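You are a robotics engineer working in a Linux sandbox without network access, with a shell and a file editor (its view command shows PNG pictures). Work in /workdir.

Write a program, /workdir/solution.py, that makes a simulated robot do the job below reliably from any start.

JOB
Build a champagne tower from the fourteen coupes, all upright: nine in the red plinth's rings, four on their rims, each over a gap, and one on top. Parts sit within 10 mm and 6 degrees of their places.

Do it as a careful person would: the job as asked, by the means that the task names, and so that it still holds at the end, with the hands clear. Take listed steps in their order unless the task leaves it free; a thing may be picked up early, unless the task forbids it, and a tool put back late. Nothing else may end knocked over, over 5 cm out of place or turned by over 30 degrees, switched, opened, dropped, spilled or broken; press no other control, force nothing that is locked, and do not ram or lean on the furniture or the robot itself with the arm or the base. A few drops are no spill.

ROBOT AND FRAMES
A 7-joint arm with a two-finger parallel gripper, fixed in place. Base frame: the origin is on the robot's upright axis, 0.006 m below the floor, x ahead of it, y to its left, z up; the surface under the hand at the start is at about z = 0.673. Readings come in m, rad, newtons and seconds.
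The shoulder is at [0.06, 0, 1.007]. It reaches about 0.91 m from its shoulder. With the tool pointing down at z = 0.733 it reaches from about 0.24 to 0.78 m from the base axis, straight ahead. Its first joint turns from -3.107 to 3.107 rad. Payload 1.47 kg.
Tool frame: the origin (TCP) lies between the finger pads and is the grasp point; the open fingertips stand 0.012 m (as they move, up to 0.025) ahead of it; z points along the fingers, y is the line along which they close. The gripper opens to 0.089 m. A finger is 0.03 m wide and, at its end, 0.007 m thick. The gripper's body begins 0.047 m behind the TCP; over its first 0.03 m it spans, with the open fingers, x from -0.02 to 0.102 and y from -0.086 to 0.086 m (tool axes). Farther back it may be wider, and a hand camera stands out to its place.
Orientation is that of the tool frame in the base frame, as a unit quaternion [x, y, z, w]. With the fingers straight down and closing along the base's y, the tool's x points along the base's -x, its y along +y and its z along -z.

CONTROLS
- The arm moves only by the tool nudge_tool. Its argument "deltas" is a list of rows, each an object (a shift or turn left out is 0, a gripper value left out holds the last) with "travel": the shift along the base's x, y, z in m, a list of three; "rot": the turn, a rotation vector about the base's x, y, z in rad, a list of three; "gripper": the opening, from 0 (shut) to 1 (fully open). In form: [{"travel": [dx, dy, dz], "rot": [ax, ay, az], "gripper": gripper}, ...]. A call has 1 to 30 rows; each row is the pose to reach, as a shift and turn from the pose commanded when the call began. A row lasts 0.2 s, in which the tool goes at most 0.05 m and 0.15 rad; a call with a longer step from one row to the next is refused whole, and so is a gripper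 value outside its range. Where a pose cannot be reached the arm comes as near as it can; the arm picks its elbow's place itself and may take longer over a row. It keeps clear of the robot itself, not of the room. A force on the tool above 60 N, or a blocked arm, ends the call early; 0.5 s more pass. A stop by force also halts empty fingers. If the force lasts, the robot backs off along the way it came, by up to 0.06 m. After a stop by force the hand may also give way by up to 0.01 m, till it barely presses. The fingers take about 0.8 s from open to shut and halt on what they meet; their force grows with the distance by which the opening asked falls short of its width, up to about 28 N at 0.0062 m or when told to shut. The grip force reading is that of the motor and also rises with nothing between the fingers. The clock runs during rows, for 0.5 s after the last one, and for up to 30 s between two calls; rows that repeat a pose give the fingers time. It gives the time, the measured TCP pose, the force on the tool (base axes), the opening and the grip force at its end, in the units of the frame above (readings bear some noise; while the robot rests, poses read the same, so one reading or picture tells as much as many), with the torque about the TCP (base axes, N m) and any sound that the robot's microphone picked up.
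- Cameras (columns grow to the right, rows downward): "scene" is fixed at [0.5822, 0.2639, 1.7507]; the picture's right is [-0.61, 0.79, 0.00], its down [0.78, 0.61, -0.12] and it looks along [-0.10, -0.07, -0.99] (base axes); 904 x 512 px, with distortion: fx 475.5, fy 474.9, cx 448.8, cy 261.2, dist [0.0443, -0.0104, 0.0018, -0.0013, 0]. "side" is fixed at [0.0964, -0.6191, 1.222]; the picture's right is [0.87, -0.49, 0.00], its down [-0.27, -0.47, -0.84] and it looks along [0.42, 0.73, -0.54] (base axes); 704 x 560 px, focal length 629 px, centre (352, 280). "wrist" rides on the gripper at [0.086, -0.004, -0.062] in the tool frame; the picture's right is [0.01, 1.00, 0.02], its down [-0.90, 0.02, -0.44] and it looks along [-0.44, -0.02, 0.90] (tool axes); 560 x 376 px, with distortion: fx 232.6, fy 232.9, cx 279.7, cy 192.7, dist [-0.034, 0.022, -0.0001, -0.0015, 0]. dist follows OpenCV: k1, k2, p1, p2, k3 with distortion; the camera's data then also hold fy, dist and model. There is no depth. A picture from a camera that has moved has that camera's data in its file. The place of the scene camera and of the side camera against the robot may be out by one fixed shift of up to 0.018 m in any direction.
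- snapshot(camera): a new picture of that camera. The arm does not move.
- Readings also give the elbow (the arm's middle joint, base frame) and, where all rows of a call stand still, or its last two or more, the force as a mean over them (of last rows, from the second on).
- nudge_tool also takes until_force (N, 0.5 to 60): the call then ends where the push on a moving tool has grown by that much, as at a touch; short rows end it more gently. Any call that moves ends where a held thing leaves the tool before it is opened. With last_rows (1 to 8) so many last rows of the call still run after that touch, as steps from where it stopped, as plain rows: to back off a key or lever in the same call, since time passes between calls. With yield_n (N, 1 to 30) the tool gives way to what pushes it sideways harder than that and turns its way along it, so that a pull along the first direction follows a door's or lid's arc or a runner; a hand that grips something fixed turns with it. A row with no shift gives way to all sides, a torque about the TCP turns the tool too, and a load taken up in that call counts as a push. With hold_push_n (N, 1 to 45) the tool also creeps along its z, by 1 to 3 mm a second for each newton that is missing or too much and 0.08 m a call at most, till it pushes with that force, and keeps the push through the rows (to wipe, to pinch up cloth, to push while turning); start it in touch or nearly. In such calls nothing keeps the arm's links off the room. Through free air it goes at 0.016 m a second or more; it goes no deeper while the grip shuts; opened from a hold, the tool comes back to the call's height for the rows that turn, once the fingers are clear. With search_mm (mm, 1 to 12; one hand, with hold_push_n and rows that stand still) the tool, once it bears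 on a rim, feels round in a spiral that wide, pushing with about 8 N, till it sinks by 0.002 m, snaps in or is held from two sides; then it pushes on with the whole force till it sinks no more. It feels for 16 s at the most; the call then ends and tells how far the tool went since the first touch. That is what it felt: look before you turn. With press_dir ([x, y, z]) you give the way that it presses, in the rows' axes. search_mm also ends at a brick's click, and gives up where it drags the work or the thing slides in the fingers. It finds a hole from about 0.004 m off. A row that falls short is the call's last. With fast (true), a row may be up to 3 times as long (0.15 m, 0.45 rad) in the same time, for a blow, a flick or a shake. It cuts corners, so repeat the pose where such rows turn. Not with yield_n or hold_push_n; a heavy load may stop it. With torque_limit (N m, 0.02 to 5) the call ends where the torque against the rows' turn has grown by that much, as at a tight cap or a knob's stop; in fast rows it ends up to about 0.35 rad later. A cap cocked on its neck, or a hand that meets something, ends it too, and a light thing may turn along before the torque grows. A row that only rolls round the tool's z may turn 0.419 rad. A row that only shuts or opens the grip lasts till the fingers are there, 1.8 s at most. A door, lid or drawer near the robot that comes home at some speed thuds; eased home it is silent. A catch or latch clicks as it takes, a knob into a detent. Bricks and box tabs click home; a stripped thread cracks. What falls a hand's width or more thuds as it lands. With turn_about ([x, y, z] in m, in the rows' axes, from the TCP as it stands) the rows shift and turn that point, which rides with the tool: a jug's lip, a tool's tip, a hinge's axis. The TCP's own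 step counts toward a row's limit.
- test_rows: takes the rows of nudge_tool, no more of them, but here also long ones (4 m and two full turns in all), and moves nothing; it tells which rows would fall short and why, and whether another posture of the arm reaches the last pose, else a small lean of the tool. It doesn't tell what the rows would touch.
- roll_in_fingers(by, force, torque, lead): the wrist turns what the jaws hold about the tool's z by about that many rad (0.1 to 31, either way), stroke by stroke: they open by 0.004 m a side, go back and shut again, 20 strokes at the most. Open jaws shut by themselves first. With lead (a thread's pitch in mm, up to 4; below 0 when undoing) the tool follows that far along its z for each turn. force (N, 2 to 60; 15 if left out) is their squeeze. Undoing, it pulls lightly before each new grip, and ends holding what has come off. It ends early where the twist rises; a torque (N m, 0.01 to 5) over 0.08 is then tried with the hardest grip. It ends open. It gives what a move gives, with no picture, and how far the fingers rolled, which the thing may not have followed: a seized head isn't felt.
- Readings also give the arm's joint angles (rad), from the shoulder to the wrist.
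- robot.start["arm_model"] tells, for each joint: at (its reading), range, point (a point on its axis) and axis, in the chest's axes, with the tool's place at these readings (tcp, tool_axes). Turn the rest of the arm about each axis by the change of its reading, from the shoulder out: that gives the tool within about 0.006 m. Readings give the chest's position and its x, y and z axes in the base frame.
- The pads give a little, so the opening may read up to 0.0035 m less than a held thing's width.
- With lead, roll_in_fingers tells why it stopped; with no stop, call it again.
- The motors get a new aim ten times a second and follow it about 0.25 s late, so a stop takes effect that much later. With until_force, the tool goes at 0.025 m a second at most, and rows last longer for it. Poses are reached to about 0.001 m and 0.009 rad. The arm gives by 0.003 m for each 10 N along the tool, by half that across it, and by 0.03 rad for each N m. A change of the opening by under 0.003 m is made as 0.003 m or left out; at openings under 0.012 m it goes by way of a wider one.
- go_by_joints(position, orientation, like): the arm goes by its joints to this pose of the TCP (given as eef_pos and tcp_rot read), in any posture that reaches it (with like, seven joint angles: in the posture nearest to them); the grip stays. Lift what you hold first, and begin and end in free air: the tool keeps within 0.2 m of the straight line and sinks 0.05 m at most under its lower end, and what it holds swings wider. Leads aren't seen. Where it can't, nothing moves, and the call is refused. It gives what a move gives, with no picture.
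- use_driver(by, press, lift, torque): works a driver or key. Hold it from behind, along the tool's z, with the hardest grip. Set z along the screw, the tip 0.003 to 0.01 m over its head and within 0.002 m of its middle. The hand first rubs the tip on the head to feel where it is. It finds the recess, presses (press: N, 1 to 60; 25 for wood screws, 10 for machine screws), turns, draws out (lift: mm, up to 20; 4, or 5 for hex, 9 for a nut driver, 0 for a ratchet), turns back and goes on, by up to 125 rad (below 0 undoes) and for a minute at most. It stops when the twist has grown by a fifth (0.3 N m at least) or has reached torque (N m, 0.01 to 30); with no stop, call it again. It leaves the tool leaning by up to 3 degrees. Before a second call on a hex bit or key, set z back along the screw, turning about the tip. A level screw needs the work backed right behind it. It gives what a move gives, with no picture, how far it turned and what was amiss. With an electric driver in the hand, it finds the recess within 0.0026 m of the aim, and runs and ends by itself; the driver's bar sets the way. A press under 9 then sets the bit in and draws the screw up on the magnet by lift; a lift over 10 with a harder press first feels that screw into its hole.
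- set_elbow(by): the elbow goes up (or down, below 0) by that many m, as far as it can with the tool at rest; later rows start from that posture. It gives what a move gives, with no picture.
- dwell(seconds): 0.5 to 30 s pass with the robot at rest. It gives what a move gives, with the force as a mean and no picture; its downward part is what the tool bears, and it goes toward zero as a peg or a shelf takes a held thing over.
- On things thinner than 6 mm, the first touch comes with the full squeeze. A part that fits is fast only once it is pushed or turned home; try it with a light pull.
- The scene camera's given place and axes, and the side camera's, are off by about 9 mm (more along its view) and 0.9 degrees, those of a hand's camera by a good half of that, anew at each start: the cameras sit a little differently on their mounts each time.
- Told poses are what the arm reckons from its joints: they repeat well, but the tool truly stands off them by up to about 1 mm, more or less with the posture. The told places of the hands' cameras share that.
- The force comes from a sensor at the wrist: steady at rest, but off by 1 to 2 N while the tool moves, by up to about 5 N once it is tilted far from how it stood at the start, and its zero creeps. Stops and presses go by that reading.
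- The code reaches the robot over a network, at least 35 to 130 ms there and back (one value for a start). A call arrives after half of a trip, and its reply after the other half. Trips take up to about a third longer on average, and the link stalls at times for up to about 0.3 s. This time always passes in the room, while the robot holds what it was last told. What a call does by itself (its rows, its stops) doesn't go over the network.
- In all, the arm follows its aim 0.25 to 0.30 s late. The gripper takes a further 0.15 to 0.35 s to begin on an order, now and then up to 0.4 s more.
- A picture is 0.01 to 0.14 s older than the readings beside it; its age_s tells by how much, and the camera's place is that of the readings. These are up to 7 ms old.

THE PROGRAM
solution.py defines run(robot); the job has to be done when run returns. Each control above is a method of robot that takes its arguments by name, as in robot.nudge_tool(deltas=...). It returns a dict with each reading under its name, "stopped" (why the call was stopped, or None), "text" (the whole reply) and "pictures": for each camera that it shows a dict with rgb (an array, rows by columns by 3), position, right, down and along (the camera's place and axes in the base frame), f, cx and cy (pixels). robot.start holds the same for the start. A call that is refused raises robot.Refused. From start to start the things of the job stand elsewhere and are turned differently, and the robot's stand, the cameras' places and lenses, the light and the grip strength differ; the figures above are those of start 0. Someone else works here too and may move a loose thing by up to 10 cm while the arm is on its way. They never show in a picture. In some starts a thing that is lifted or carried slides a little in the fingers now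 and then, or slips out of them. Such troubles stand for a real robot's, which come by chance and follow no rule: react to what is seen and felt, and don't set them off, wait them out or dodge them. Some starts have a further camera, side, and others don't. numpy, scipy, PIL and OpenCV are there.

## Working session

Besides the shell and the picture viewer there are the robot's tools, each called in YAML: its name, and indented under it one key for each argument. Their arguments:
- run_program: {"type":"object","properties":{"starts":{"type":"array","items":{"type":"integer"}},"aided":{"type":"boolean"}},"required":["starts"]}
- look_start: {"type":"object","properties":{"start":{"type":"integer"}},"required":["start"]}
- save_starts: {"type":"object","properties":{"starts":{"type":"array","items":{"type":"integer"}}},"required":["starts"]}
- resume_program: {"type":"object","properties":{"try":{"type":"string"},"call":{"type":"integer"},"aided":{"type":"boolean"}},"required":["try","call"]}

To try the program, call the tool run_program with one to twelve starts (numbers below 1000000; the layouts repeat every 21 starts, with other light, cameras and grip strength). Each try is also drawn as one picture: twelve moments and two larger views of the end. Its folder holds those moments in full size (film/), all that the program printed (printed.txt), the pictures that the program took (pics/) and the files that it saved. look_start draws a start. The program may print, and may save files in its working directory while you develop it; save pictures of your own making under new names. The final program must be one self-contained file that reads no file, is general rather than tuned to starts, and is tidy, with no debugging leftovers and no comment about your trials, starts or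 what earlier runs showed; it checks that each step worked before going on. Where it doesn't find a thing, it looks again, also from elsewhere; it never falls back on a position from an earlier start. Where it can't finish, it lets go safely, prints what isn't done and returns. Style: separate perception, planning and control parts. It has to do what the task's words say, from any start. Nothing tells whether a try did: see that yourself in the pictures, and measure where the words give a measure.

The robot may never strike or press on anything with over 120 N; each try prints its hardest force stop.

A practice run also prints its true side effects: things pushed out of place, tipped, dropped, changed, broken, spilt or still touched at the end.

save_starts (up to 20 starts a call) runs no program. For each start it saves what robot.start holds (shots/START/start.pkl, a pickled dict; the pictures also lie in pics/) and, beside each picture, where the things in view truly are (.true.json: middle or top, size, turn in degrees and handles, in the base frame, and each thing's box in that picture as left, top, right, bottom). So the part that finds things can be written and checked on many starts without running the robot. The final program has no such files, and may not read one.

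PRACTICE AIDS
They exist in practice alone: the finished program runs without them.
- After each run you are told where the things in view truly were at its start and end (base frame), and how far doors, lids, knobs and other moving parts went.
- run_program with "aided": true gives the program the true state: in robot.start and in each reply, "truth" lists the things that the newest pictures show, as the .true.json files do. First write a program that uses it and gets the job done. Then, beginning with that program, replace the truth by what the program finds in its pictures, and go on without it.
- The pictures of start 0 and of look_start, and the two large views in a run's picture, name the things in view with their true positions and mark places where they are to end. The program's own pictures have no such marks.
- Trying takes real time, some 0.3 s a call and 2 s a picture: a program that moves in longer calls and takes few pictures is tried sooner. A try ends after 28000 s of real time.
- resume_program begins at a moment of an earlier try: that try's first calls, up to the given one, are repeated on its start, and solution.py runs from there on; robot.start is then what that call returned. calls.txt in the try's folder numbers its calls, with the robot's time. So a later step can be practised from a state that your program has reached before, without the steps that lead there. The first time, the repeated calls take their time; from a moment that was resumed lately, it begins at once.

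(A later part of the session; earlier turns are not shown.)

```bash
cd /workdir && for s in 3 8 10 12 19; do echo == $s; grep -E 'CHOOSE|held|PRINT|TOUCH|stand 1 0.015' runs/030_start$s/out.txt | cut -c1-170 | head -$([ $s = 10 ] && echo 80 || echo 18); done
```

```text
== 3
  60   74.5 CHOOSE 0 [722.6, 460.4, 788.3] lean 56 side 1 short 0.56 tw 0 cost 0.96
  68   96.8 held moved [5.1, 2.1, -12.0] turned 9.0 tilt 8.9 sup 0.48 true-est [1.7, -3.0, -4.0] tilt 5
  72  101.4 held moved [1.6, -0.6, -3.3] turned 3.0 tilt 2.8 sup 0.59 true-est [0.3, -0.8, -0.4] tilt 3
  74  106.0 held moved [0.3, -0.2, -0.4] turned 0.5 tilt 0.5 sup 0.56 true-est [0.7, -0.7, -0.5] tilt 0
  87  126.5 TOUCH True sank 3.1 [-0.04, 0.15, 0.42, 0.48]
  88  126.5 held moved [0.4, 0.1, -0.4] turned 0.6 tilt 0.7 sup 0.61 true-est [0.6, -0.1, 0.3] tilt 1
  91  130.0 stand 1 0.015 [1.2, 0.3, 0.0] sup 0.56 true-est [-0.6, -1.0, 0.2] tilt 0
  91  130.0 stand 1 0.015 [-2.4, 2.1, 0.0] sup 0.41 true-est [3.0, -2.8, -7.8] tilt 0
  93  132.1 stand 1 0.015 [0.9, 0.0, 0.0] sup 0.48 true-est [-0.3, -0.7, 0.2] tilt 0
  93  132.1 stand 1 0.015 [-3.0, 6.6, 0.0] sup 0.15 true-est [3.6, -7.3, -51.2] tilt 0
  93  132.1 CHOOSE 1 [593.7, 650.3, 788.3] lean 56 side -1 short 0.50 tw 0 cost 0.88
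 101  142.8 held moved [1.0, 3.6, -6.8] turned 6.4 tilt 6.7 sup 0.42 true-est [-2.0, 3.1, -4.4] tilt 4
 105  148.0 held moved [1.5, 2.0, -4.8] turned 3.3 tilt 3.1 sup 0.45 true-est [-0.4, 0.8, -0.9] tilt 4
 107  153.3 held moved [0.0, 0.2, 0.1] turned 0.4 tilt 0.5 sup 0.43 true-est [-0.8, 0.7, -1.7] tilt 2
 116  168.4 TOUCH True sank 1.5 [-0.07, -0.26, 0.54, 0.98]
 117  168.4 held moved [0.2, -0.2, -0.3] turned 1.0 tilt 0.9 sup 0.44 true-est [0.1, 0.1, -1.1] tilt 1
 120  172.5 stand 1 0.015 [1.8, 1.8, 0.0] sup 0.44 true-est [-0.1, -0.4, 0.2] tilt 0
 120  172.5 stand 1 0.015 [0.0, -3.0, 0.0] sup 0.32 true-est [1.7, 4.4, -7.8] tilt 0
== 8
  54   64.6 CHOOSE 0 [585.9, 704.5, 885.0] lean 56 side 1 short 0.56 tw 10 cost 1.19
  62   88.1 held moved [2.3, 2.9, -4.5] turned 5.1 tilt 5.1 sup 0.61 true-est [2.7, 1.3, -4.6] tilt 5
  66   94.2 held moved [1.5, -0.3, -3.6] turned 0.8 tilt 0.8 sup 0.55 true-est [0.6, -0.5, -1.8] tilt 1
  68   99.0 held moved [1.0, -0.9, -1.6] turned 1.9 tilt 2.0 sup 0.51 true-est [0.9, -0.2, -0.1] tilt 1
  84  123.4 TOUCH True sank 3.5 [-0.01, 0.0, 2.38, 3.09]
  85  123.4 held moved [0.4, 0.0, -0.8] turned 0.6 tilt 0.5 sup 0.49 true-est [0.3, -0.4, 0.4] tilt 1
  88  127.0 stand 1 0.015 [2.1, 1.5, 0.0] sup 0.49 true-est [0.7, 0.2, 0.0] tilt 0
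  88  127.0 stand 1 0.015 [-0.9, 4.2, 0.0] sup 0.38 true-est [3.7, -2.5, -8.0] tilt 0
  90  129.1 stand 1 0.015 [1.2, 1.2, 0.0] sup 0.46 true-est [1.6, 0.5, 0.0] tilt 0
  90  129.1 stand 1 0.015 [-12.0, 5.1, 0.0] sup 0.22 true-est [14.8, -3.4, -50.4] tilt 0
  90  129.1 CHOOSE 1 [678.2, 409.5, 885.0] lean 56 side -1 short 0.50 tw 10 cost 0.74
  99  142.6 held moved [1.3, 3.1, -5.4] turned 3.5 tilt 3.5 sup 0.59 true-est [0.7, 0.5, -1.7] tilt 3
 103  148.2 held moved [0.2, 0.5, -0.2] turned 1.5 tilt 1.8 sup 0.50 true-est [1.1, 0.7, -1.5] tilt 1
 105  153.6 held moved [-0.3, 0.3, 0.0] turned 1.1 tilt 1.0 sup 0.43 true-est [0.3, -0.1, -1.6] tilt 1
 116  171.0 TOUCH True sank 1.1 [0.0, 0.0, 3.07, 3.36]
 117  171.0 held moved [0.6, 0.3, -1.0] turned 1.1 tilt 1.2 sup 0.45 true-est [1.5, -0.5, -1.1] tilt 1
 120  175.3 stand 1 0.015 [0.3, 2.1, 0.0] sup 0.45 true-est [0.2, -0.8, 0.0] tilt 0
 120  175.3 stand 1 0.015 [-0.9, -1.8, 0.0] sup 0.36 true-est [1.4, 3.1, -8.0] tilt 0
== 10
  60   77.7 CHOOSE 0 [649.8, 337.5, 828.0] lean 56 side 1 short 0.56 tw -10 cost 0.59
  68  101.5 held moved [5.4, 0.1, -8.9] turned 4.3 tilt 4.2 sup 0.32 true-est [0.8, 0.7, -2.8] tilt 4
  69  101.5 held moved [6.1, -1.0, -10.5] turned 3.9 tilt 3.8 sup 0.38 true-est [-0.5, 1.2, -1.1] tilt 4
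  74  109.5 held moved [0.5, -0.5, -1.0] turned 0.6 tilt 0.7 sup 0.35 true-est [0.6, 1.4, 0.0] tilt 0
  76  114.3 held moved [-2.1, 2.0, 1.5] turned 7.5 tilt 7.4 sup 0.34 true-est [-2.3, 2.1, -1.7] tilt 1
  82  125.0 TOUCH True sank 0.3 [-0.01, -0.03, 2.26, 2.9]
  83  125.0 held moved [-0.1, -0.4, -0.7] turned 1.0 tilt 0.9 sup 0.34 true-est [-3.8, 3.0, -1.3] tilt 6
  86  128.9 stand 1 0.015 [-5.4, 3.3, 0.0] sup 0.28 true-est [0.4, 1.3, 0.3] tilt 0
  86  128.9 stand 1 0.015 [-8.4, 2.7, 0.0] sup 0.18 true-est [3.4, 1.9, -7.7] tilt 0
  88  130.9 stand 1 0.015 [-6.0, 3.0, 0.0] sup 0.22 true-est [1.0, 1.6, 0.3] tilt 0
  88  130.9 stand 1 0.015 [-11.7, 1.2, 0.0] sup 0.12 true-est [6.7, 3.4, -50.4] tilt 0
  91  138.3 stand 1 0.015 [-6.0, 3.3, 0.0] sup 0.28 true-est [1.0, 1.3, 0.3] tilt 0
  91  138.3 stand 1 0.015 [-8.1, 2.7, 0.0] sup 0.18 true-est [3.1, 1.9, -7.7] tilt 0
  93  140.4 stand 1 0.015 [-6.3, 3.0, 0.0] sup 0.22 true-est [1.3, 1.6, 0.3] tilt 0
  93  140.4 stand 1 0.015 [-9.6, -6.0, 0.0] sup 0.11 true-est [4.6, 10.6, -50.4] tilt 0
  96  147.8 stand 1 0.015 [-6.0, 2.7, 0.0] sup 0.28 true-est [1.0, 1.9, 0.3] tilt 0
  96  147.8 stand 1 0.015 [-7.8, 0.6, 0.0] sup 0.18 true-est [2.8, 4.0, -7.7] tilt 0
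  98  150.0 stand 1 0.015 [-6.0, 2.7, 0.0] sup 0.22 true-est [1.0, 1.9, 0.3] tilt 0
  98  150.0 stand 1 0.015 [-10.2, -4.2, 0.0] sup 0.10 true-est [5.2, 8.8, -50.4] tilt 0
 101  157.2 stand 1 0.015 [-5.7, 2.7, 0.0] sup 0.31 true-est [0.7, 1.9, 0.3] tilt 0
 101  157.2 stand 1 0.015 [-7.8, 1.5, 0.0] sup 0.20 true-est [2.8, 3.1, -7.7] tilt 0
 103  159.3 stand 1 0.015 [-6.0, 2.4, 0.0] sup 0.22 true-est [1.0, 2.2, 0.3] tilt 0
 103  159.3 stand 1 0.015 [-12.9, 12.6, 0.0] sup 0.10 true-est [7.9, -8.0, -50.4] tilt 0
 106  167.1 stand 1 0.015 [-6.3, 2.1, 0.0] sup 0.28 true-est [1.3, 1.5, 0.3] tilt 0
 106  167.1 stand 1 0.015 [-7.2, 1.5, 0.0] sup 0.19 true-est [2.2, 2.1, -7.7] tilt 0
 108  169.2 stand 1 0.015 [-6.0, 1.8, 0.0] sup 0.23 true-est [1.0, 1.8, 0.3] tilt 0
 108  169.2 stand 1 0.015 [-11.1, 1.2, 0.0] sup 0.11 true-est [6.1, 2.4, -50.4] tilt 0
 109  175.1 PRINT Looking again: the coupe is not seen where it was set down.
 153  225.9 CHOOSE 1 [561.5, -193.5, 828.0] lean 56 side 1 short 0.50 tw 0 cost 0.49
 161  248.0 held moved [5.4, -3.9, -10.0] turned 4.3 tilt 4.3 sup 0.24 true-est [3.6, -2.4, -2.4] tilt 2
 162  248.0 held moved [3.4, -5.6, -13.2] turned 2.1 tilt 2.1 sup 0.31 true-est [0.9, 0.6, 1.0] tilt 2
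 166  253.4 held moved [1.0, -0.6, -5.9] turned 3.5 tilt 3.6 sup 0.29 true-est [1.3, 1.3, 1.0] tilt 3
 167  253.4 held moved [1.6, -0.8, -6.3] turned 4.1 tilt 4.1 sup 0.29 true-est [2.0, 1.7, 1.3] tilt 3
 169  259.3 held moved [1.6, -0.7, -2.0] turned 3.4 tilt 3.5 sup 0.26 true-est [2.7, 4.2, 3.2] tilt 4
 170  259.3 held moved [1.5, -1.2, -1.5] turned 3.0 tilt 3.0 sup 0.26 true-est [2.6, 2.7, 2.6] tilt 4
 189  288.5 TOUCH True sank 3.9 [0.05, 0.08, 2.72, 3.5]
 190  288.5 held moved [-1.1, 0.7, 0.9] turned 2.1 tilt 1.9 sup 0.26 true-est [2.7, 1.2, 0.9] tilt 6
 191  288.5 held moved [2.2, -2.6, -2.4] turned 5.1 tilt 5.1 sup 0.27 true-est [3.3, 3.0, 4.1] tilt 6
 193  291.4 held moved [2.4, -2.5, -3.6] turned 1.9 tilt 6.8 sup 0.30 true-est [1.9, 5.0, 7.5] tilt 6
 194  291.4 held moved [2.2, -1.2, -3.1] turned 3.0 tilt 6.1 sup 0.29 true-est [2.3, 5.5, 7.1] tilt 6
 226  337.2 TOUCH True sank 8.3 [0.17, 0.15, 2.6, 3.41]
 227  337.2 held moved [-1.7, -0.1, 1.2] turned 3.9 tilt 3.7 sup 0.27 true-est [2.0, 3.3, 5.6] tilt 12
 228  337.2 held moved [-2.5, 0.4, 1.8] turned 4.5 tilt 4.3 sup 0.27 true-est [2.0, 2.7, 4.9] tilt 12
 230  339.8 held moved [-2.4, 2.8, 2.6] turned 2.8 tilt 5.0 sup 0.28 true-est [2.1, 1.4, 2.5] tilt 12
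 231  339.8 held moved [-2.2, 1.9, 2.2] turned 2.3 tilt 5.6 sup 0.27 true-est [2.7, 1.3, 2.9] tilt 12
 255  374.7 TOUCH True sank 6.1 [-0.08, -0.06, 1.63, 2.55]
 256  374.7 held moved [2.2, -2.2, -2.9] turned 2.5 tilt 2.1 sup 0.28 true-est [1.8, 3.3, 5.3] tilt 8
 257  374.7 held moved [5.5, -6.8, -7.1] turned 5.9 tilt 5.5 sup 0.29 true-est [0.6, 5.8, 9.2] tilt 8
 259  377.2 held moved [-4.0, 4.8, 5.4] turned 3.2 tilt 2.7 sup 0.27 true-est [1.9, 2.3, 4.5] tilt 8
 260  377.2 held moved [-5.5, 6.7, 6.7] turned 5.7 tilt 0.3 sup 0.27 true-est [1.6, 1.7, 3.3] tilt 8
 286  414.5 TOUCH True sank 7.3 [-0.05, -0.04, 0.6, 0.95]
 287  414.5 held moved [4.2, -3.5, -3.9] turned 6.3 tilt 6.2 sup 0.27 true-est [3.2, 4.2, 6.3] tilt 8
 288  414.5 held moved [5.2, -4.2, -5.6] turned 6.5 tilt 6.4 sup 0.28 true-est [2.4, 6.1, 8.0] tilt 8
 290  417.1 held moved [0.5, 0.2, -0.4] turned 1.4 tilt 7.4 sup 0.27 true-est [2.8, 7.0, 8.8] tilt 8
 291  417.1 held moved [-5.8, 5.2, 6.1] turned 7.0 tilt 1.1 sup 0.27 true-est [2.7, 1.5, 2.7] tilt 8
 291  417.1 PRINT Looking again: the coupe would not sit down in its place.
 296  424.7 held moved [-0.3, -0.5, -0.5] turned 1.6 tilt 1.7 sup 0.24 true-est [1.9, 0.4, 3.0] tilt 7
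 297  424.7 held moved [-0.1, -2.1, -1.6] turned 1.9 tilt 1.9 sup 0.24 true-est [1.9, 1.2, 4.1] tilt 7
 297  424.7 PRINT Putting the coupe aside did not work: the coupe can't be made out in the fingers.
 347  493.2 held moved [4.6, 0.6, -2.2] turned 8.4 tilt 8.6 sup 0.26 true-est [4.1, 4.1, 5.2] tilt 21
 348  493.2 held moved [1.5, 1.5, -2.4] turned 16.5 tilt 16.7 sup 0.30 true-est [0.4, 4.2, 4.0] tilt 21
 350  500.7 held moved [-2.2, 3.4, 4.6] turned 8.0 tilt 8.1 sup 0.26 true-est [-2.2, -1.5, -2.2] tilt 4
 351  500.7 held moved [-2.7, 4.3, 6.9] turned 8.5 tilt 8.7 sup 0.28 true-est [-1.3, -3.8, -4.4] tilt 4
 353  505.7 held moved [1.3, 0.0, 0.7] turned 2.3 tilt 2.1 sup 0.31 true-est [-2.7, -6.7, -3.8] tilt 5
 354  505.7 held moved [-0.7, 3.1, 3.8] turned 1.2 tilt 1.3 sup 0.32 true-est [-1.8, -8.4, -6.8] tilt 5
 356  508.2 held moved [1.8, -1.9, -0.3] turned 3.3 tilt 3.6 sup 0.35 true-est [-3.2, -8.2, -6.7] tilt 5
 358  510.6 held moved [-1.9, 4.2, 4.6] turned 1.2 tilt 1.3 sup 0.32 true-est [-1.2, -14.7, -10.8] tilt 8
 359  510.6 held moved [-1.8, 1.2, 2.1] turned 1.7 tilt 1.9 sup 0.31 true-est [-1.0, -11.4, -8.2] tilt 8
 361  513.3 held moved [-1.1, -1.7, 0.8] turned 4.4 tilt 6.2 sup 0.34 true-est [-2.3, -13.3, -9.2] tilt 8
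 363  515.8 held moved [0.1, 3.5, 3.2] turned 1.5 tilt 1.4 sup 0.30 true-est [-2.8, -19.2, -10.3] tilt 15
 364  515.8 held moved [0.1, 3.4, 5.0] turned 3.5 tilt 3.4 sup 0.30 true-est [-3.3, -20.8, -12.2] tilt 15
 366  518.4 held moved [-0.0, 6.4, 2.7] turned 2.3 tilt 1.2 sup 0.25 true-est [-2.9, -25.5, -14.5] tilt 15
 367  518.4 held moved [1.6, -3.1, -12.0] turned 2.4 tilt 5.6 sup 0.29 true-est [-4.3, -19.7, -0.0] tilt 15
 373  528.4 TOUCH True sank 0.6 [-0.32, 0.0, 2.29, 2.85]
 374  528.4 held moved [0.3, 1.1, -1.7] turned 0.5 tilt 0.4 sup 0.34 true-est [-3.8, -21.2, 3.5] tilt 21
 377  532.5 stand 1 0.015 [-1.5, 1.2, 0.0] sup 0.30 true-est [-7.7, -17.3, 6.3] tilt 23
 377  532.5 stand 1 0.015 [-0.9, 5.7, 0.0] sup 0.28 true-est [-8.3, -21.8, -1.7] tilt 23
 379  534.6 stand 1 0.015 [-1.5, 1.2, 0.0] sup 0.29 true-est [-7.7, -17.3, 6.3] tilt 23
 379  534.6 stand 1 0.015 [-4.2, -1.5, 0.0] sup 0.10 true-est [-5.0, -14.6, -44.4] tilt 23
 379  534.6 CHOOSE 2 [600.2, -427.4, 828.0] lean 56 side 1 short 0.30 tw 0 cost 0.89
== 12
  54   67.0 CHOOSE 0 [751.3, 199.1, 944.5] lean 56 side 1 short 0.56 tw 10 cost 0.71
  62   90.2 held moved [5.7, -1.1, -6.8] turned 7.2 tilt 7.0 sup 0.32 true-est [3.5, -7.8, -5.7] tilt 7
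  63   90.2 held moved [8.8, -0.8, -12.6] turned 6.0 tilt 5.7 sup 0.56 true-est [0.1, -0.2, 0.2] tilt 7
  67   95.9 held moved [-0.1, 0.1, 0.1] turned 0.3 tilt 0.3 sup 0.49 true-est [0.1, 0.1, 0.8] tilt 1
  69  101.5 held moved [0.2, -0.1, -0.6] turned 0.5 tilt 0.8 sup 0.50 true-est [0.6, 0.7, 1.2] tilt 1
  88  130.8 TOUCH True sank 4.0 [0.02, 0.36, 0.57, 0.63]
  89  130.8 held moved [-1.1, 1.6, 1.0] turned 0.4 tilt 0.2 sup 0.51 true-est [-0.1, -0.0, -1.0] tilt 0
  92  134.7 stand 1 0.015 [-1.2, 1.2, 0.0] sup 0.49 true-est [0.1, 0.1, 0.2] tilt 0
  92  134.7 stand 1 0.015 [-3.9, 3.9, 0.0] sup 0.36 true-est [2.8, -2.6, -7.8] tilt 0
  94  136.8 stand 1 0.015 [-1.5, 1.5, 0.0] sup 0.54 true-est [0.4, -0.2, 0.2] tilt 0
  94  136.8 stand 1 0.015 [-15.0, 6.6, 0.0] sup 0.16 true-est [13.9, -5.3, -55.3] tilt 0
  94  136.8 CHOOSE 1 [638.4, 303.4, 944.5] lean 56 side 1 short 0.50 tw 0 cost 0.66
 102  147.5 held moved [5.4, -0.7, -8.2] turned 5.4 tilt 5.2 sup 0.42 true-est [1.7, -5.9, -3.8] tilt 3
 107  157.4 held moved [2.4, 0.0, -4.3] turned 5.4 tilt 5.5 sup 0.51 true-est [0.6, -0.5, 0.9] tilt 6
 109  163.7 held moved [0.4, -0.6, -0.9] turned 0.5 tilt 0.6 sup 0.52 true-est [0.4, -0.3, 0.8] tilt 1
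 129  194.4 TOUCH True sank 4.5 [-0.02, -0.04, 0.73, 1.07]
 130  194.4 held moved [-0.9, 1.6, 0.9] turned 0.9 tilt 0.8 sup 0.50 true-est [0.7, 0.1, -0.6] tilt 1
 133  198.2 stand 1 0.015 [1.5, 2.1, 0.0] sup 0.53 true-est [-0.1, 0.2, 0.2] tilt 0
== 19
  60   76.6 CHOOSE 0 [883.6, -64.1, 956.9] lean 56 side 1 short 0.56 tw 0 cost 0.84
  68  100.1 held moved [5.8, -2.6, -6.2] turned 0.5 tilt 0.6 sup 0.48 true-est [1.3, -2.3, -6.7] tilt 2
  72  105.9 held moved [0.6, -0.7, -5.2] turned 1.0 tilt 1.1 sup 0.56 true-est [0.3, -0.6, -1.8] tilt 2
  74  111.3 held moved [1.2, 0.8, -3.2] turned 2.0 tilt 1.8 sup 0.62 true-est [0.2, 0.2, -1.7] tilt 2
  85  129.6 TOUCH True sank 1.9 [0.03, 0.04, 1.23, 1.55]
  86  129.6 held moved [1.0, -0.2, -0.8] turned 0.4 tilt 0.3 sup 0.67 true-est [0.0, 0.2, -0.8] tilt 0
  89  133.6 stand 1 0.015 [0.6, -0.6, 0.0] sup 0.64 true-est [-0.3, 0.8, -0.1] tilt 0
  89  133.6 stand 1 0.015 [-3.6, 3.0, 0.0] sup 0.51 true-est [3.9, -2.8, -8.1] tilt 0
  91  135.9 stand 1 0.015 [0.6, -0.3, 0.0] sup 0.65 true-est [-0.3, 0.5, -0.1] tilt 0
  91  135.9 stand 1 0.015 [-4.5, 2.4, 0.0] sup 0.23 true-est [4.8, -2.2, -54.4] tilt 0
  91  135.9 CHOOSE 1 [779.0, -265.3, 956.9] lean 56 side 1 short 0.50 tw -10 cost 1.02
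  99  147.7 held moved [2.7, -2.3, -6.1] turned 2.8 tilt 2.8 sup 0.58 true-est [-0.7, -1.8, -4.3] tilt 2
 103  153.5 held moved [3.0, -0.9, -4.5] turned 1.5 tilt 1.6 sup 0.58 true-est [0.8, -0.2, -2.1] tilt 0
 105  159.8 held moved [0.2, -0.0, -0.1] turned 0.3 tilt 0.2 sup 0.57 true-est [1.7, -0.7, -1.4] tilt 1
 115  177.0 TOUCH True sank 1.3 [0.02, 0.03, 2.36, 3.57]
 116  177.0 held moved [-0.3, -0.2, -0.8] turned 1.6 tilt 1.6 sup 0.60 true-est [0.5, 0.7, -1.1] tilt 1
 119  181.0 stand 1 0.015 [3.0, 0.0, 0.0] sup 0.60 true-est [0.1, 1.3, -0.1] tilt 0
 119  181.0 stand 1 0.015 [-1.2, 3.6, 0.0] sup 0.49 true-est [4.3, -2.3, -8.1] tilt 0
```

View /workdir/runs/030_start10/film.png

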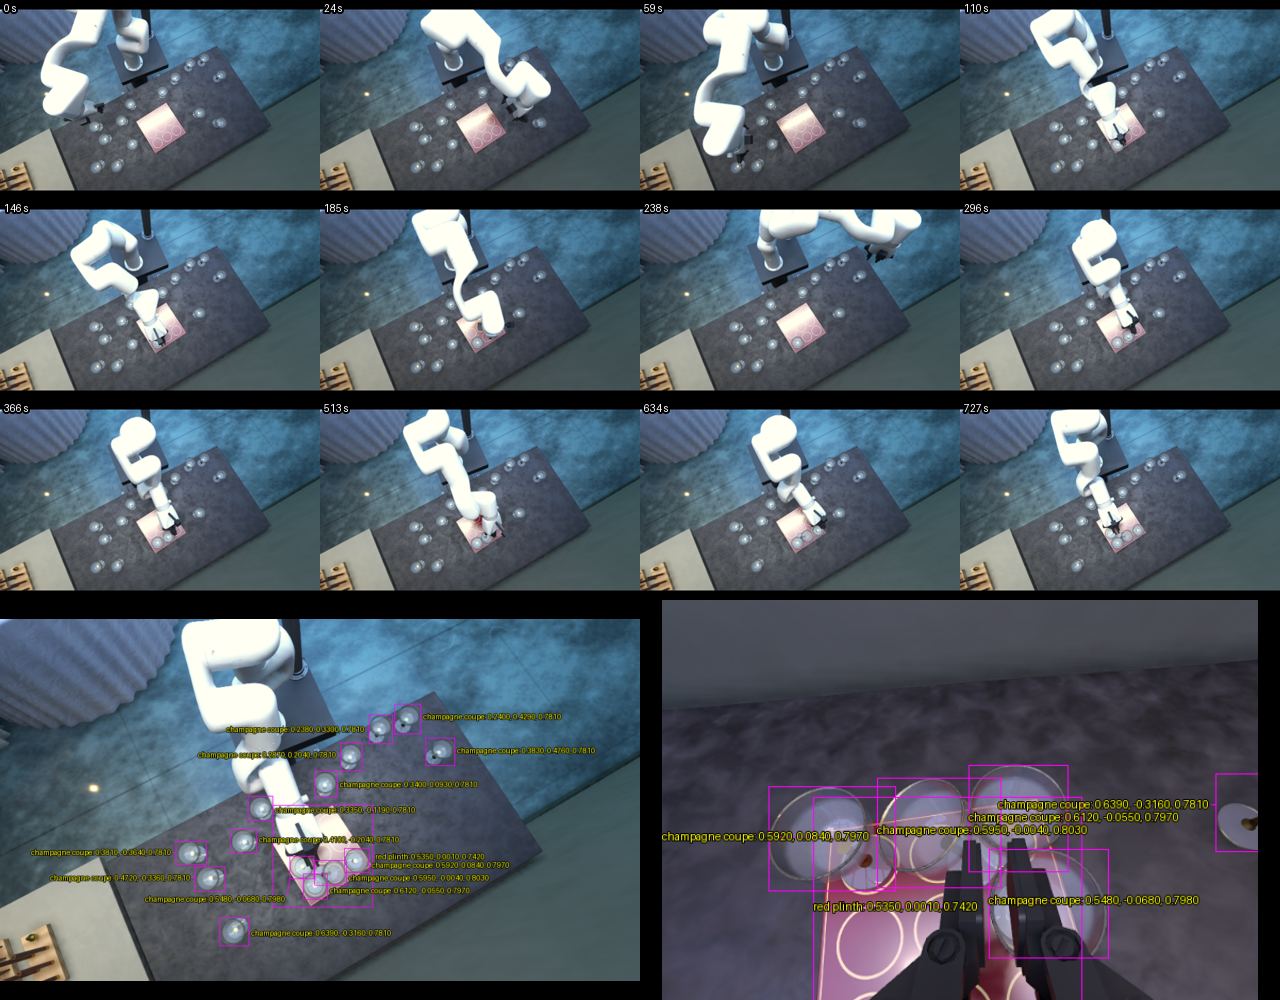

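```bash
cd /workdir && cat exp/pic.py; python3 exp/pic.py runs/030_start10 69 76 88 169 227 358; cat src/a_common.py src/b_perception.py
```

```text
import sys, pickle, cv2, numpy as np
d = pickle.load(open(sys.argv[1] + '/log.pkl', 'rb'))
ns = [int(a) for a in sys.argv[2:]]
ims = []
for e in d['log']:
    if e['n'] in ns:
        im = cv2.imdecode(e['pic']['rgb'], 1)[..., ::-1].copy()
        cv2.putText(im, str(e['n']), (5, 20), 0, 0.7, (0, 255, 255), 2); ims.append(im)
w = 2 if len(ims) <= 4 else 3
while len(ims) % w: ims.append(ims[0] * 0)
out = np.vstack([np.hstack(ims[i:i + w]) for i in range(0, len(ims), w)])
if w == 2: out = cv2.resize(out, None, fx=1.4, fy=1.4, interpolation=cv2.INTER_CUBIC)
cv2.imwrite('/tmp/v.png', out)
"""Builds a champagne tower of 9 + 4 + 1 coupes on the red plinth.

Perception calibrates the hand camera on the plinth's rings and fits a model of
the coupe to the edges in its pictures. Planning chooses where to pinch the
bowl's wall and how to hold the arm. Control moves the arm and checks each move.
The task part ties the three together.
"""
from dataclasses import dataclass, replace
from itertools import product

import cv2
import numpy as np
from scipy.optimize import least_squares
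from scipy.spatial.transform import Rotation

UP = np.array([0.0, 0.0, 1.0])
COUPES = 14


class Setback(Exception):
    """A step did not work; another attempt may."""


# ------------------------------------------------------------------ geometry

def turn(vector):
    return Rotation.from_rotvec(vector).as_matrix()


def turn_between(first, second):
    """The rotation vector that takes the axes `first` to the axes `second`."""
    return Rotation.from_matrix(second @ first.T).as_rotvec()


def turn_onto(first, second):
    """The least turn that takes the direction `first` to the direction `second`."""
    return Rotation.align_vectors([second], [first])[0].as_matrix()


def unit(vector):
    return vector / np.linalg.norm(vector, axis=-1, keepdims=True)


def wrap(angle):
    return (angle + np.pi) % (2 * np.pi) - np.pi


def level(angle):
    """The level unit vector with this bearing."""
    return np.array([np.cos(angle), np.sin(angle), 0.0])


def apart(first, second):
    """The distance between points as seen from above."""
    return np.linalg.norm((np.asarray(first) - second)[..., :2], axis=-1)


def among(point, others, within=0.015):
    return any(np.linalg.norm(point - other) < within for other in others)


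def at_height(point, z):
    return np.array([point[0], point[1], z])


@dataclass(frozen=True, eq=False)
class Pose:
    place: np.ndarray
    axes: np.ndarray

    def __matmul__(self, other):
        return Pose(self.point(other.place), self.axes @ other.axes)

    def point(self, local):
        return self.place + np.asarray(local) @ self.axes.T

    def inverse(self):
        return Pose(-self.place @ self.axes, self.axes.T)

    def shifted(self, shift):
        return Pose(self.place + shift, self.axes)

    def at_height(self, z):
        return Pose(at_height(self.place, z), self.axes)


# ---------------------------------------------------------------- perception

@dataclass(frozen=True)
class Circle:
    """A circle on a round thing, at a depth along its axis. It is sampled at
    `count` points; with a band it is a line of that half width, else an edge."""
    radius: float
    depth: float
    count: int
    weight: float
    band: float = 0.0


@dataclass(frozen=True, eq=False)
class Plinth:
    """The middle of its top, its turn, and the spacing of its rings."""
    centre: np.ndarray
    yaw: float
    pitch: float

    @property
    def circles(self):
        return (Circle(0.414 * self.pitch, 0.0, 24, 1.0, 0.018 * self.pitch),)

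    @property
    def rings(self):
        return self.point([complex(i, j) for i, j in product((-1, 0, 1), repeat=2)])

    def point(self, cells):
        """Points of the top, from complex numbers that count ring spacings."""
        spots = np.asarray(cells) * self.pitch * np.exp(1j * self.yaw)
        return self.centre + np.stack([spots.real, spots.imag, 0 * spots.real], -1)

    def distance(self, points):
        """How far points lie outside its edge, as seen from above."""
        local = (points - self.centre) @ turn(self.yaw * UP)
        return np.abs(local[..., :2]).max(-1) - 1.65 * self.pitch


@dataclass(frozen=True)
class Shape:
    """A coupe's size. The coupes and the plinth are made in proportion."""
    pitch: float
    height: float

    @property
    def radius(self):
        return 0.4725 * self.pitch

    @property
    def flare(self):
        """The angle by which the top of the bowl's wall leans outward."""
        return 0.165 * self.radius / self.height

    @property
    def plinth_height(self):
        return self.height / 6

    @property
    def circles(self):
        """Its rim, the top of its stem, the knob under the stem, and its foot."""
        p, h = self.pitch, self.height
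        return (Circle(self.radius, 0.005 * h, 24, 0.45, 0.012 * p), Circle(0.086 * p, 0.438 * h, 8, 0.13),
                Circle(0.096 * p, 0.937 * h, 8, 0.14), Circle(0.3875 * p, 0.972 * h, 16, 0.28))


class View:
    """A picture with its camera's model, corrected by the calibration `error`:
    shift (3), turn (3), focal scale (1) and shift of the centre (2)."""

    def __init__(self, picture, error=np.zeros(9)):
        self.rgb = np.asarray(picture["rgb"])
        axes = np.column_stack([picture[k] for k in ("right", "down", "along")])
        self.told = Pose(np.array(picture["position"], float), Rotation.from_matrix(axes).as_matrix())
        self.told_focal = np.array([picture["f"], picture.get("fy", picture["f"])])
        self.told_centre = np.array([picture["cx"], picture["cy"]])
        self.dist = np.array(picture.get("dist", np.zeros(5)), float)
        self.size = np.array(self.rgb.shape[1::-1])
        self.free = np.ones(self.rgb.shape[:2], np.float32)
        self.fields = {}
        self.correct(error)

    def correct(self, error):
        self.pose = self.told @ Pose(error[:3], turn(error[3:6]))
        self.focal = self.told_focal * (1 + error[6])
        self.centre = self.told_centre + error[7:9]
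        return self

    def project(self, points):
        local = (points - self.pose.place) @ self.pose.axes
        depth = np.maximum(local[..., 2], 1e-3)
        x, y = local[..., 0] / depth, local[..., 1] / depth
        k1, k2, p1, p2, k3 = self.dist
        r = np.minimum(x * x + y * y, 2.5)
        gain = 1 + r * (k1 + r * (k2 + r * k3)) + np.clip(2 * (p1 * y + p2 * x), -0.1, 0.1)
        return np.stack([x * gain + p2 * r, y * gain + p1 * r], -1) * self.focal + self.centre

    def on_level(self, pixels, z):
        """Where the rays through these pixels meet the level plane at z."""
        bent = (np.asarray(pixels, float).reshape(-1, 1, 2) - self.centre) / self.focal
        flat = cv2.undistortPoints(bent, np.eye(3), self.dist)[:, 0]
        rays = np.column_stack([flat, np.ones(len(flat))]) @ self.pose.axes.T
        return self.pose.place + rays * (z - self.pose.place[2]) / np.minimum(rays[:, 2:], -1e-3)

    def shows(self, points, margin=10):
        pixels = self.project(points)
        return np.all((pixels > margin) & (pixels < self.size - margin), axis=-1)

    def hide(self, corners):
        """Leaves out what lies behind the convex body with these corners."""
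        pixels = np.clip(self.project(corners), -2000, 2000).astype(np.int32)
        cv2.fillConvexPoly(self.free, cv2.convexHull(pixels), 0)

    def edges(self, blur):
        """Per pixel: the colour gradient's doubled angle, as a vector of length
        up to 1, and whether the sight is free."""
        if not self.fields:
            image = np.sqrt(self.rgb.astype(np.float32) + 4)
            gx, gy = cv2.Scharr(image, -1, 1, 0), cv2.Scharr(image, -1, 0, 1)
            energy = (gx * gx + gy * gy).sum(2)
            gain = self.free / (np.sqrt(energy) + np.sqrt(1.5 * np.median(energy)) + 1e-3) ** 2
            self.fields[0] = np.dstack([gain * (gx * gx - gy * gy).sum(2), 2 * gain * (gx * gy).sum(2), self.free])
        if blur not in self.fields:
            self.fields[blur] = cv2.GaussianBlur(self.fields[0], (0, 0), blur)
        return self.fields[blur]

    def match(self, outlines, blur):
        """For each circle of each outline: how much runs along edges, and how much is in sight."""
        pixels, normals, weights = outlines
        found = cv2.remap(self.edges(blur), pixels.real.astype(np.float32),
                          pixels.imag.astype(np.float32), cv2.INTER_LINEAR)
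        doubled = normals * normals
        return (found[..., 0] * doubled.real + found[..., 1] * doubled.imag) @ weights.T, found[..., 2] @ weights.T


def red_patch(view):
    """The pixel in the middle of the largest red patch, or None."""
    red, green, blue = cv2.GaussianBlur(view.rgb, (0, 0), 1).astype(int).transpose(2, 0, 1)
    mask = (red > 1.2 * green + 10) & (red > blue) & (red - green > 1.5 * (green - blue))
    mask = cv2.morphologyEx(mask.astype(np.uint8), cv2.MORPH_CLOSE, np.ones((7, 7), np.uint8))
    mask = cv2.morphologyEx(mask, cv2.MORPH_OPEN, np.ones((11, 11), np.uint8))
    count, _, stats, middles = cv2.connectedComponentsWithStats(mask)
    return middles[1 + stats[1:, cv2.CC_STAT_AREA].argmax()] if count > 1 else None


def red_discs(view, z):
    """Round red areas inside bright lines, laid on the level z: x, y and radius."""
    green = cv2.GaussianBlur(view.rgb[..., 1], (0, 0), 0.6)
    lines = cv2.morphologyEx(green, cv2.MORPH_TOPHAT, np.ones((9, 9), np.uint8))
    contours, tree = cv2.findContours((lines > 22).astype(np.uint8), cv2.RETR_CCOMP, cv2.CHAIN_APPROX_NONE)
    discs = []
    for index, contour in enumerate(contours):
        if tree[0, index, 3] < 0 or len(contour) < 30:
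            continue
        pixels = contour[:, 0]
        inner = np.round(0.6 * pixels + 0.4 * pixels.mean(0)).astype(int)
        colour = np.median(view.rgb[inner[:, 1], inner[:, 0]], axis=0)
        points = view.on_level(pixels, z)[:, :2]
        terms = np.column_stack([2 * points, np.ones(len(points))])
        centre = np.linalg.lstsq(terms, (points ** 2).sum(1), rcond=None)[0][:2]
        radii = np.linalg.norm(points - centre, axis=1)
        if colour[0] > 1.1 * colour[1] and radii.std() < 0.04 * radii.mean():
            discs.append([*centre, radii.mean()])
    return np.reshape(discs, (-1, 3))


@dataclass(frozen=True, eq=False)
class RingSighting:
    """Rings in one view: their cells, their pixels, and the plinth that they
    would make if it had the usual size."""
    view: View
    cells: np.ndarray
    pixels: np.ndarray
    plinth: Plinth

    def misfit(self, plinth):
        quarters = np.round((self.plinth.yaw - plinth.yaw) / (np.pi / 2))
        return self.view.project(plinth.point(self.cells * 1j ** quarters)) - self.pixels


def find_rings(view, pitch=0.08):
    """The plinth's 3 x 3 rings in this view, or None."""
    z = view.pose.place[2] - 1
    discs = red_discs(view, z)
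    if len(discs) < 5:
        return None
    radius = np.median(discs[:, 2])
    spots = (discs[:, 0] + 1j * discs[:, 1])[np.abs(discs[:, 2] / radius - 1) < 0.15]
    steps = (spots[:, None] - spots).ravel()
    steps = steps[np.abs(np.abs(steps) / radius - 2.55) < 0.45]
    if len(steps) < 6:
        return None
    step = np.median(np.abs(steps)) * np.exp(0.25j * np.angle((steps ** 4).sum()))
    cells = (spots - spots[np.abs(spots - spots.mean()).argmin()]) / step
    on_grid = np.abs(cells - np.round(cells)) < 0.15
    cells, spots = np.round(cells[on_grid]), spots[on_grid]
    if len(cells) < 5 or np.ptp(cells.real) != 2 or np.ptp(cells.imag) != 2:
        return None
    cells -= complex(cells.real.min() + 1, cells.imag.min() + 1)
    pixels = view.project(np.column_stack([spots.real, spots.imag, np.full(len(spots), z)]))
    middle, eye = (spots - cells * step).mean(), view.pose.place
    centre = eye + (np.array([middle.real, middle.imag, z]) - eye) * pitch / abs(step)
    return RingSighting(view, cells, pixels, Plinth(centre, np.angle(step), pitch))


def calibrate(sightings):
    """The plinth, the hand camera's error and the misfit left in the worst view, in pixels."""
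    usual_error = np.array([0.004] * 3 + [0.008] * 3 + [0.006, 1.5, 1.5])

    def misfit(x):
        plinth = Plinth(x[:3], x[3], x[4])
        for sighting in sightings:
            sighting.view.correct(x[5:])
        return np.concatenate([s.misfit(plinth).ravel() for s in sightings] + [0.5 * x[5:] / usual_error])

    first = sightings[-1].plinth
    fit = least_squares(misfit, np.r_[first.centre, first.yaw, first.pitch, np.zeros(9)],
                        loss="soft_l1", x_scale="jac")
    misfit(fit.x)
    plinth = Plinth(fit.x[:3], fit.x[3], fit.x[4])
    return plinth, fit.x[5:], max(np.median(np.abs(s.misfit(plinth))) for s in sightings)


def outlines(view, circles, tops, axes, detail=1):
    """The outlines of round things with these tops and axes: pixels and normals as
    complex numbers, a row for each thing, and each column's weight in each circle."""
    axes = np.reshape(axes, (-1, 3))
    first = unit(np.cross(axes, [0.48, 0.64, 0.6]))
    second = np.cross(axes, first)
    parts = []
    for circle, own in zip(circles, np.eye(len(circles))):
        angles = np.linspace(0, 2 * np.pi, circle.count * detail, endpoint=False)[:, None]
        spokes = first[:, None] * np.cos(angles) + second[:, None] * np.sin(angles)
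        points = (tops - circle.depth * axes)[:, None] + circle.radius * spokes
        pixels = view.project(points) @ [1, 1j]
        normals = 1j * (np.roll(pixels, 1, 1) - np.roll(pixels, -1, 1))
        normals /= np.abs(normals) + 1e-9
        weights = np.outer(own, np.full(len(angles), circle.weight / len(angles)))
        if circle.band:
            width = circle.band * view.focal[0] / np.linalg.norm(points - view.pose.place, axis=-1)
            parts += [(pixels + s * normals * np.maximum(width, 0.8), normals, weights / 2) for s in (-1, 1)]
        else:
            parts.append((pixels, normals, weights))
    return [np.concatenate(part, axis=-1) for part in zip(*parts)]


def share(found, sight, least):
    """The share of an outline that edges confirm; at least `least` outlines should be in sight.
    The plinth's rings look like feet, so the topmost circle has to be confirmed by itself too."""
    whole = found.sum(-1) / np.maximum(sight.sum(-1), least)
    top = found[..., 0] / np.maximum(sight[..., 0], 0.4 * least)
    return np.minimum(whole, 1.4 * top)


def edge_support(views, circles, tops, blur, detail=1, axes=UP):
    """For round things with these tops and axes: the share of their outline that the views confirm.
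    Seen edge-on, a circle looks like any straight line, so such views don't count."""
    sums = np.zeros((2, len(tops), len(circles)))
    for view in views:
        rays = tops - view.pose.place
        ranges = np.linalg.norm(rays, axis=1)
        shown = np.flatnonzero(view.shows(tops, -20) & (ranges < 0.7) & (np.abs((rays * axes).sum(1)) > 0.2 * ranges))
        for first in range(0, len(shown), 4000):
            part = shown[first:first + 4000]
            lines = outlines(view, circles, tops[part], axes[part] if axes.ndim > 1 else axes, detail)
            sums[:, part] += view.match(lines, blur)
    return share(*sums, 0.5 * np.clip(len(views), 1, 3))


def square(half, step):
    """A level grid of shifts round the origin."""
    line = np.arange(-round(half / step), round(half / step) + 1) * step
    return np.stack(np.meshgrid(line, line, [0.0]), -1).reshape(-1, 3)


def displaced(rim, axis, pivot, trials):
    """Rims and axes of a coupe after each trial's shift (3) and turn about the pivot (3)."""
    turns = turn(trials[:, 3:])
    return pivot + trials[:, :3] + turns @ (rim - pivot), turns @ axis


def climb(score, spread, blurs):
    """The best trial near zero, by a cross-entropy search on ever sharper edges."""
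    random = np.random.default_rng(0)
    mean, cover = np.zeros(len(spread)), np.diag(spread ** 2)
    for blur in blurs:
        trials = random.multivariate_normal(mean, cover, 400)
        best = trials[np.argsort(score(trials, blur))[-30:]]
        mean, cover = best.mean(0), 0.15 * cover + np.cov(best.T)
    return mean[None]


def fit_plinth(views, plinth, reach):
    """The plinth as it stands now, within reach of where it was, and its support."""
    step, offsets = 0.002, square(reach + 1.5 * plinth.pitch, 0.002)
    chart = edge_support(views, plinth.circles, plinth.centre + offsets, 1.0)
    chart = chart.reshape(round(np.sqrt(len(offsets))), -1)
    shifts, fits = square(reach, step), []
    for yaw in plinth.yaw + np.radians(np.arange(-45, 45)):
        rings = shifts[:, None] + Plinth(np.zeros(3), yaw, plinth.pitch).rings
        columns, rows, _ = (np.round(rings / step).astype(int) + len(chart) // 2).T
        support = chart[rows, columns].mean(0)
        fits.append((Plinth(plinth.centre + shifts[support.argmax()], yaw, plinth.pitch), support.max()))
    return refine_plinth(views, max(fits, key=lambda fit: fit[1])[0])


def refine_plinth(views, plinth):
    """The best place and turn very near the plinth's own, and the support there."""
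    shifts, fits = square(0.002, 0.0004), []
    for yaw in plinth.yaw + np.radians(np.linspace(-1, 1, 9)):
        rings = shifts[:, None] + replace(plinth, yaw=yaw).rings
        support = edge_support(views, plinth.circles, rings.reshape(-1, 3), 0).reshape(-1, 9).mean(1)
        fits.append((Plinth(plinth.centre + shifts[support.argmax()], yaw, plinth.pitch), support.max()))
    return max(fits, key=lambda fit: fit[1])


def fit_standing(views, shape, rim, reach=0.006):
    """The best place for an upright coupe within reach of this one, and its support."""
    for half, step, blur in ((reach, 0.0015, 1.0), (0.0018, 0.0003, 0)):
        rims = rim + square(half, step)
        support = edge_support(views, shape.circles, rims, blur, 2)
        rim = rims[support.argmax()]
    return rim, support.max()


def strongest(places, support, spacing, most):
    """The indices of the best supported places, no two of them nearer than the spacing."""
    chosen, left = [], np.arange(len(places))
    while len(chosen) < most and len(left):
        chosen.append(left[support[left].argmax()])
        left = left[apart(places[left], places[chosen[-1]]) > spacing]
    return chosen


def find_standing(views, shape, rims, most):
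    """Upright coupes among the places `rims`: a list of (rim, support), best first."""
    peaks = strongest(rims, edge_support(views, shape.circles, rims, 1.0), 1.6 * shape.radius, most)
    return sorted((fit_standing(views, shape, rim) for rim in rims[peaks]), key=lambda fit: -fit[1])


def fit_lying(views, shape, rim, axis):
    """The best rim and axis near these for a coupe that lies on its side, and the support there."""
    middle = rim - 0.5 * shape.height * axis

    def score(trials, blur):
        rims, axes = displaced(rim, axis, middle, trials)
        return edge_support(views, shape.circles, rims, blur, 2, axes)

    best = climb(score, np.array([0.005, 0.005, 0.002, 0.04, 0.04, 0.12]), [2, 2, 1, 1, 1, 0, 0, 0])
    rims, axes = displaced(rim, axis, middle, best)
    return rims[0], axes[0], score(best, 0)[0]


def find_lying(views, shape, spots, most):
    """Coupes that lie over any of the spots: a list of (rim, axis, support), best first."""
    slope = (shape.radius - shape.circles[-1].radius) / shape.height
    axes = unit(np.array([level(angle) + slope * UP for angle in np.radians(np.arange(0, 360, 12))]))
    offsets = 0.5 * shape.height * axes * [1, 1, 0] + shape.radius * UP
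    support = np.array([edge_support(views, shape.circles, spots + offset, 2, axes=axis)
                        for offset, axis in zip(offsets, axes)])
    ways = support.argmax(0)
    peaks = strongest(spots, support.max(0), 0.8 * shape.radius, most)
    fits = [fit_lying(views, shape, spots[peak] + offsets[ways[peak]], axes[ways[peak]]) for peak in peaks]
    middles = np.array([rim - 0.5 * shape.height * axis for rim, axis, _ in fits])
    return [fits[best] for best in strongest(middles, np.array([fit[2] for fit in fits]), shape.radius, most)]


def measure_shape(views, plinth):
    """The coupes' size: the height at which the views agree best on those near the plinth."""
    def rims_at(spots, shape):
        return spots + (shape.height - shape.plinth_height) * UP

    def agreement(shape, spots, reach):
        return sum(fit_standing(views, shape, rims_at(spot, shape), reach)[1] for spot in spots)

    spots = plinth.centre + square(0.36, 0.005)
    spots = spots[plinth.distance(spots) > 0.02]
    shapes = [Shape(plinth.pitch, height) for height in np.arange(0.076, 0.13, 0.004)]
    support = np.max([edge_support(views, s.circles, rims_at(spots, s), 1.5) for s in shapes[2::3]], axis=0)
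    spots = spots[strongest(spots, support, plinth.pitch, 4)]
    rough = max(shapes, key=lambda shape: agreement(shape, spots, 0.006))
    heights = rough.height + np.linspace(-0.003, 0.003, 13)
    return max((Shape(plinth.pitch, h) for h in heights), key=lambda shape: agreement(shape, spots, 0.006))


def fit_held(view, shape, rim, axis, pinch, spread):
    """The coupe in the fingers: the middle of its rim, its axis and its support.

    The search starts at this rim and axis, shifts the coupe and turns it about the
    pinched point; spread is the expected size of each (m, rad)."""
    def match(trials, blur, detail):
        return view.match(outlines(view, shape.circles, *displaced(rim, axis, pinch, trials), detail), blur)

    def score(trials, blur):
        return match(trials, blur, 2)[0].sum(1)

    plans = (([4, 3, 2, 2, 1, 1, 0, 0, 0, 0], 1.0), ([2, 2, 1, 1, 1, 0, 0, 0, 0], 0.7), ([1, 1, 1, 0, 0, 0, 0], 0.3))
    best = max((climb(score, width * np.repeat(spread, 3), blurs) for blurs, width in plans),
               key=lambda trial: match(trial, 0, 3)[0].sum())
    rims, axes = displaced(rim, axis, pinch, best)
    return rims[0], axes[0], share(*match(best, 0, 3), 0.5)[0]
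```

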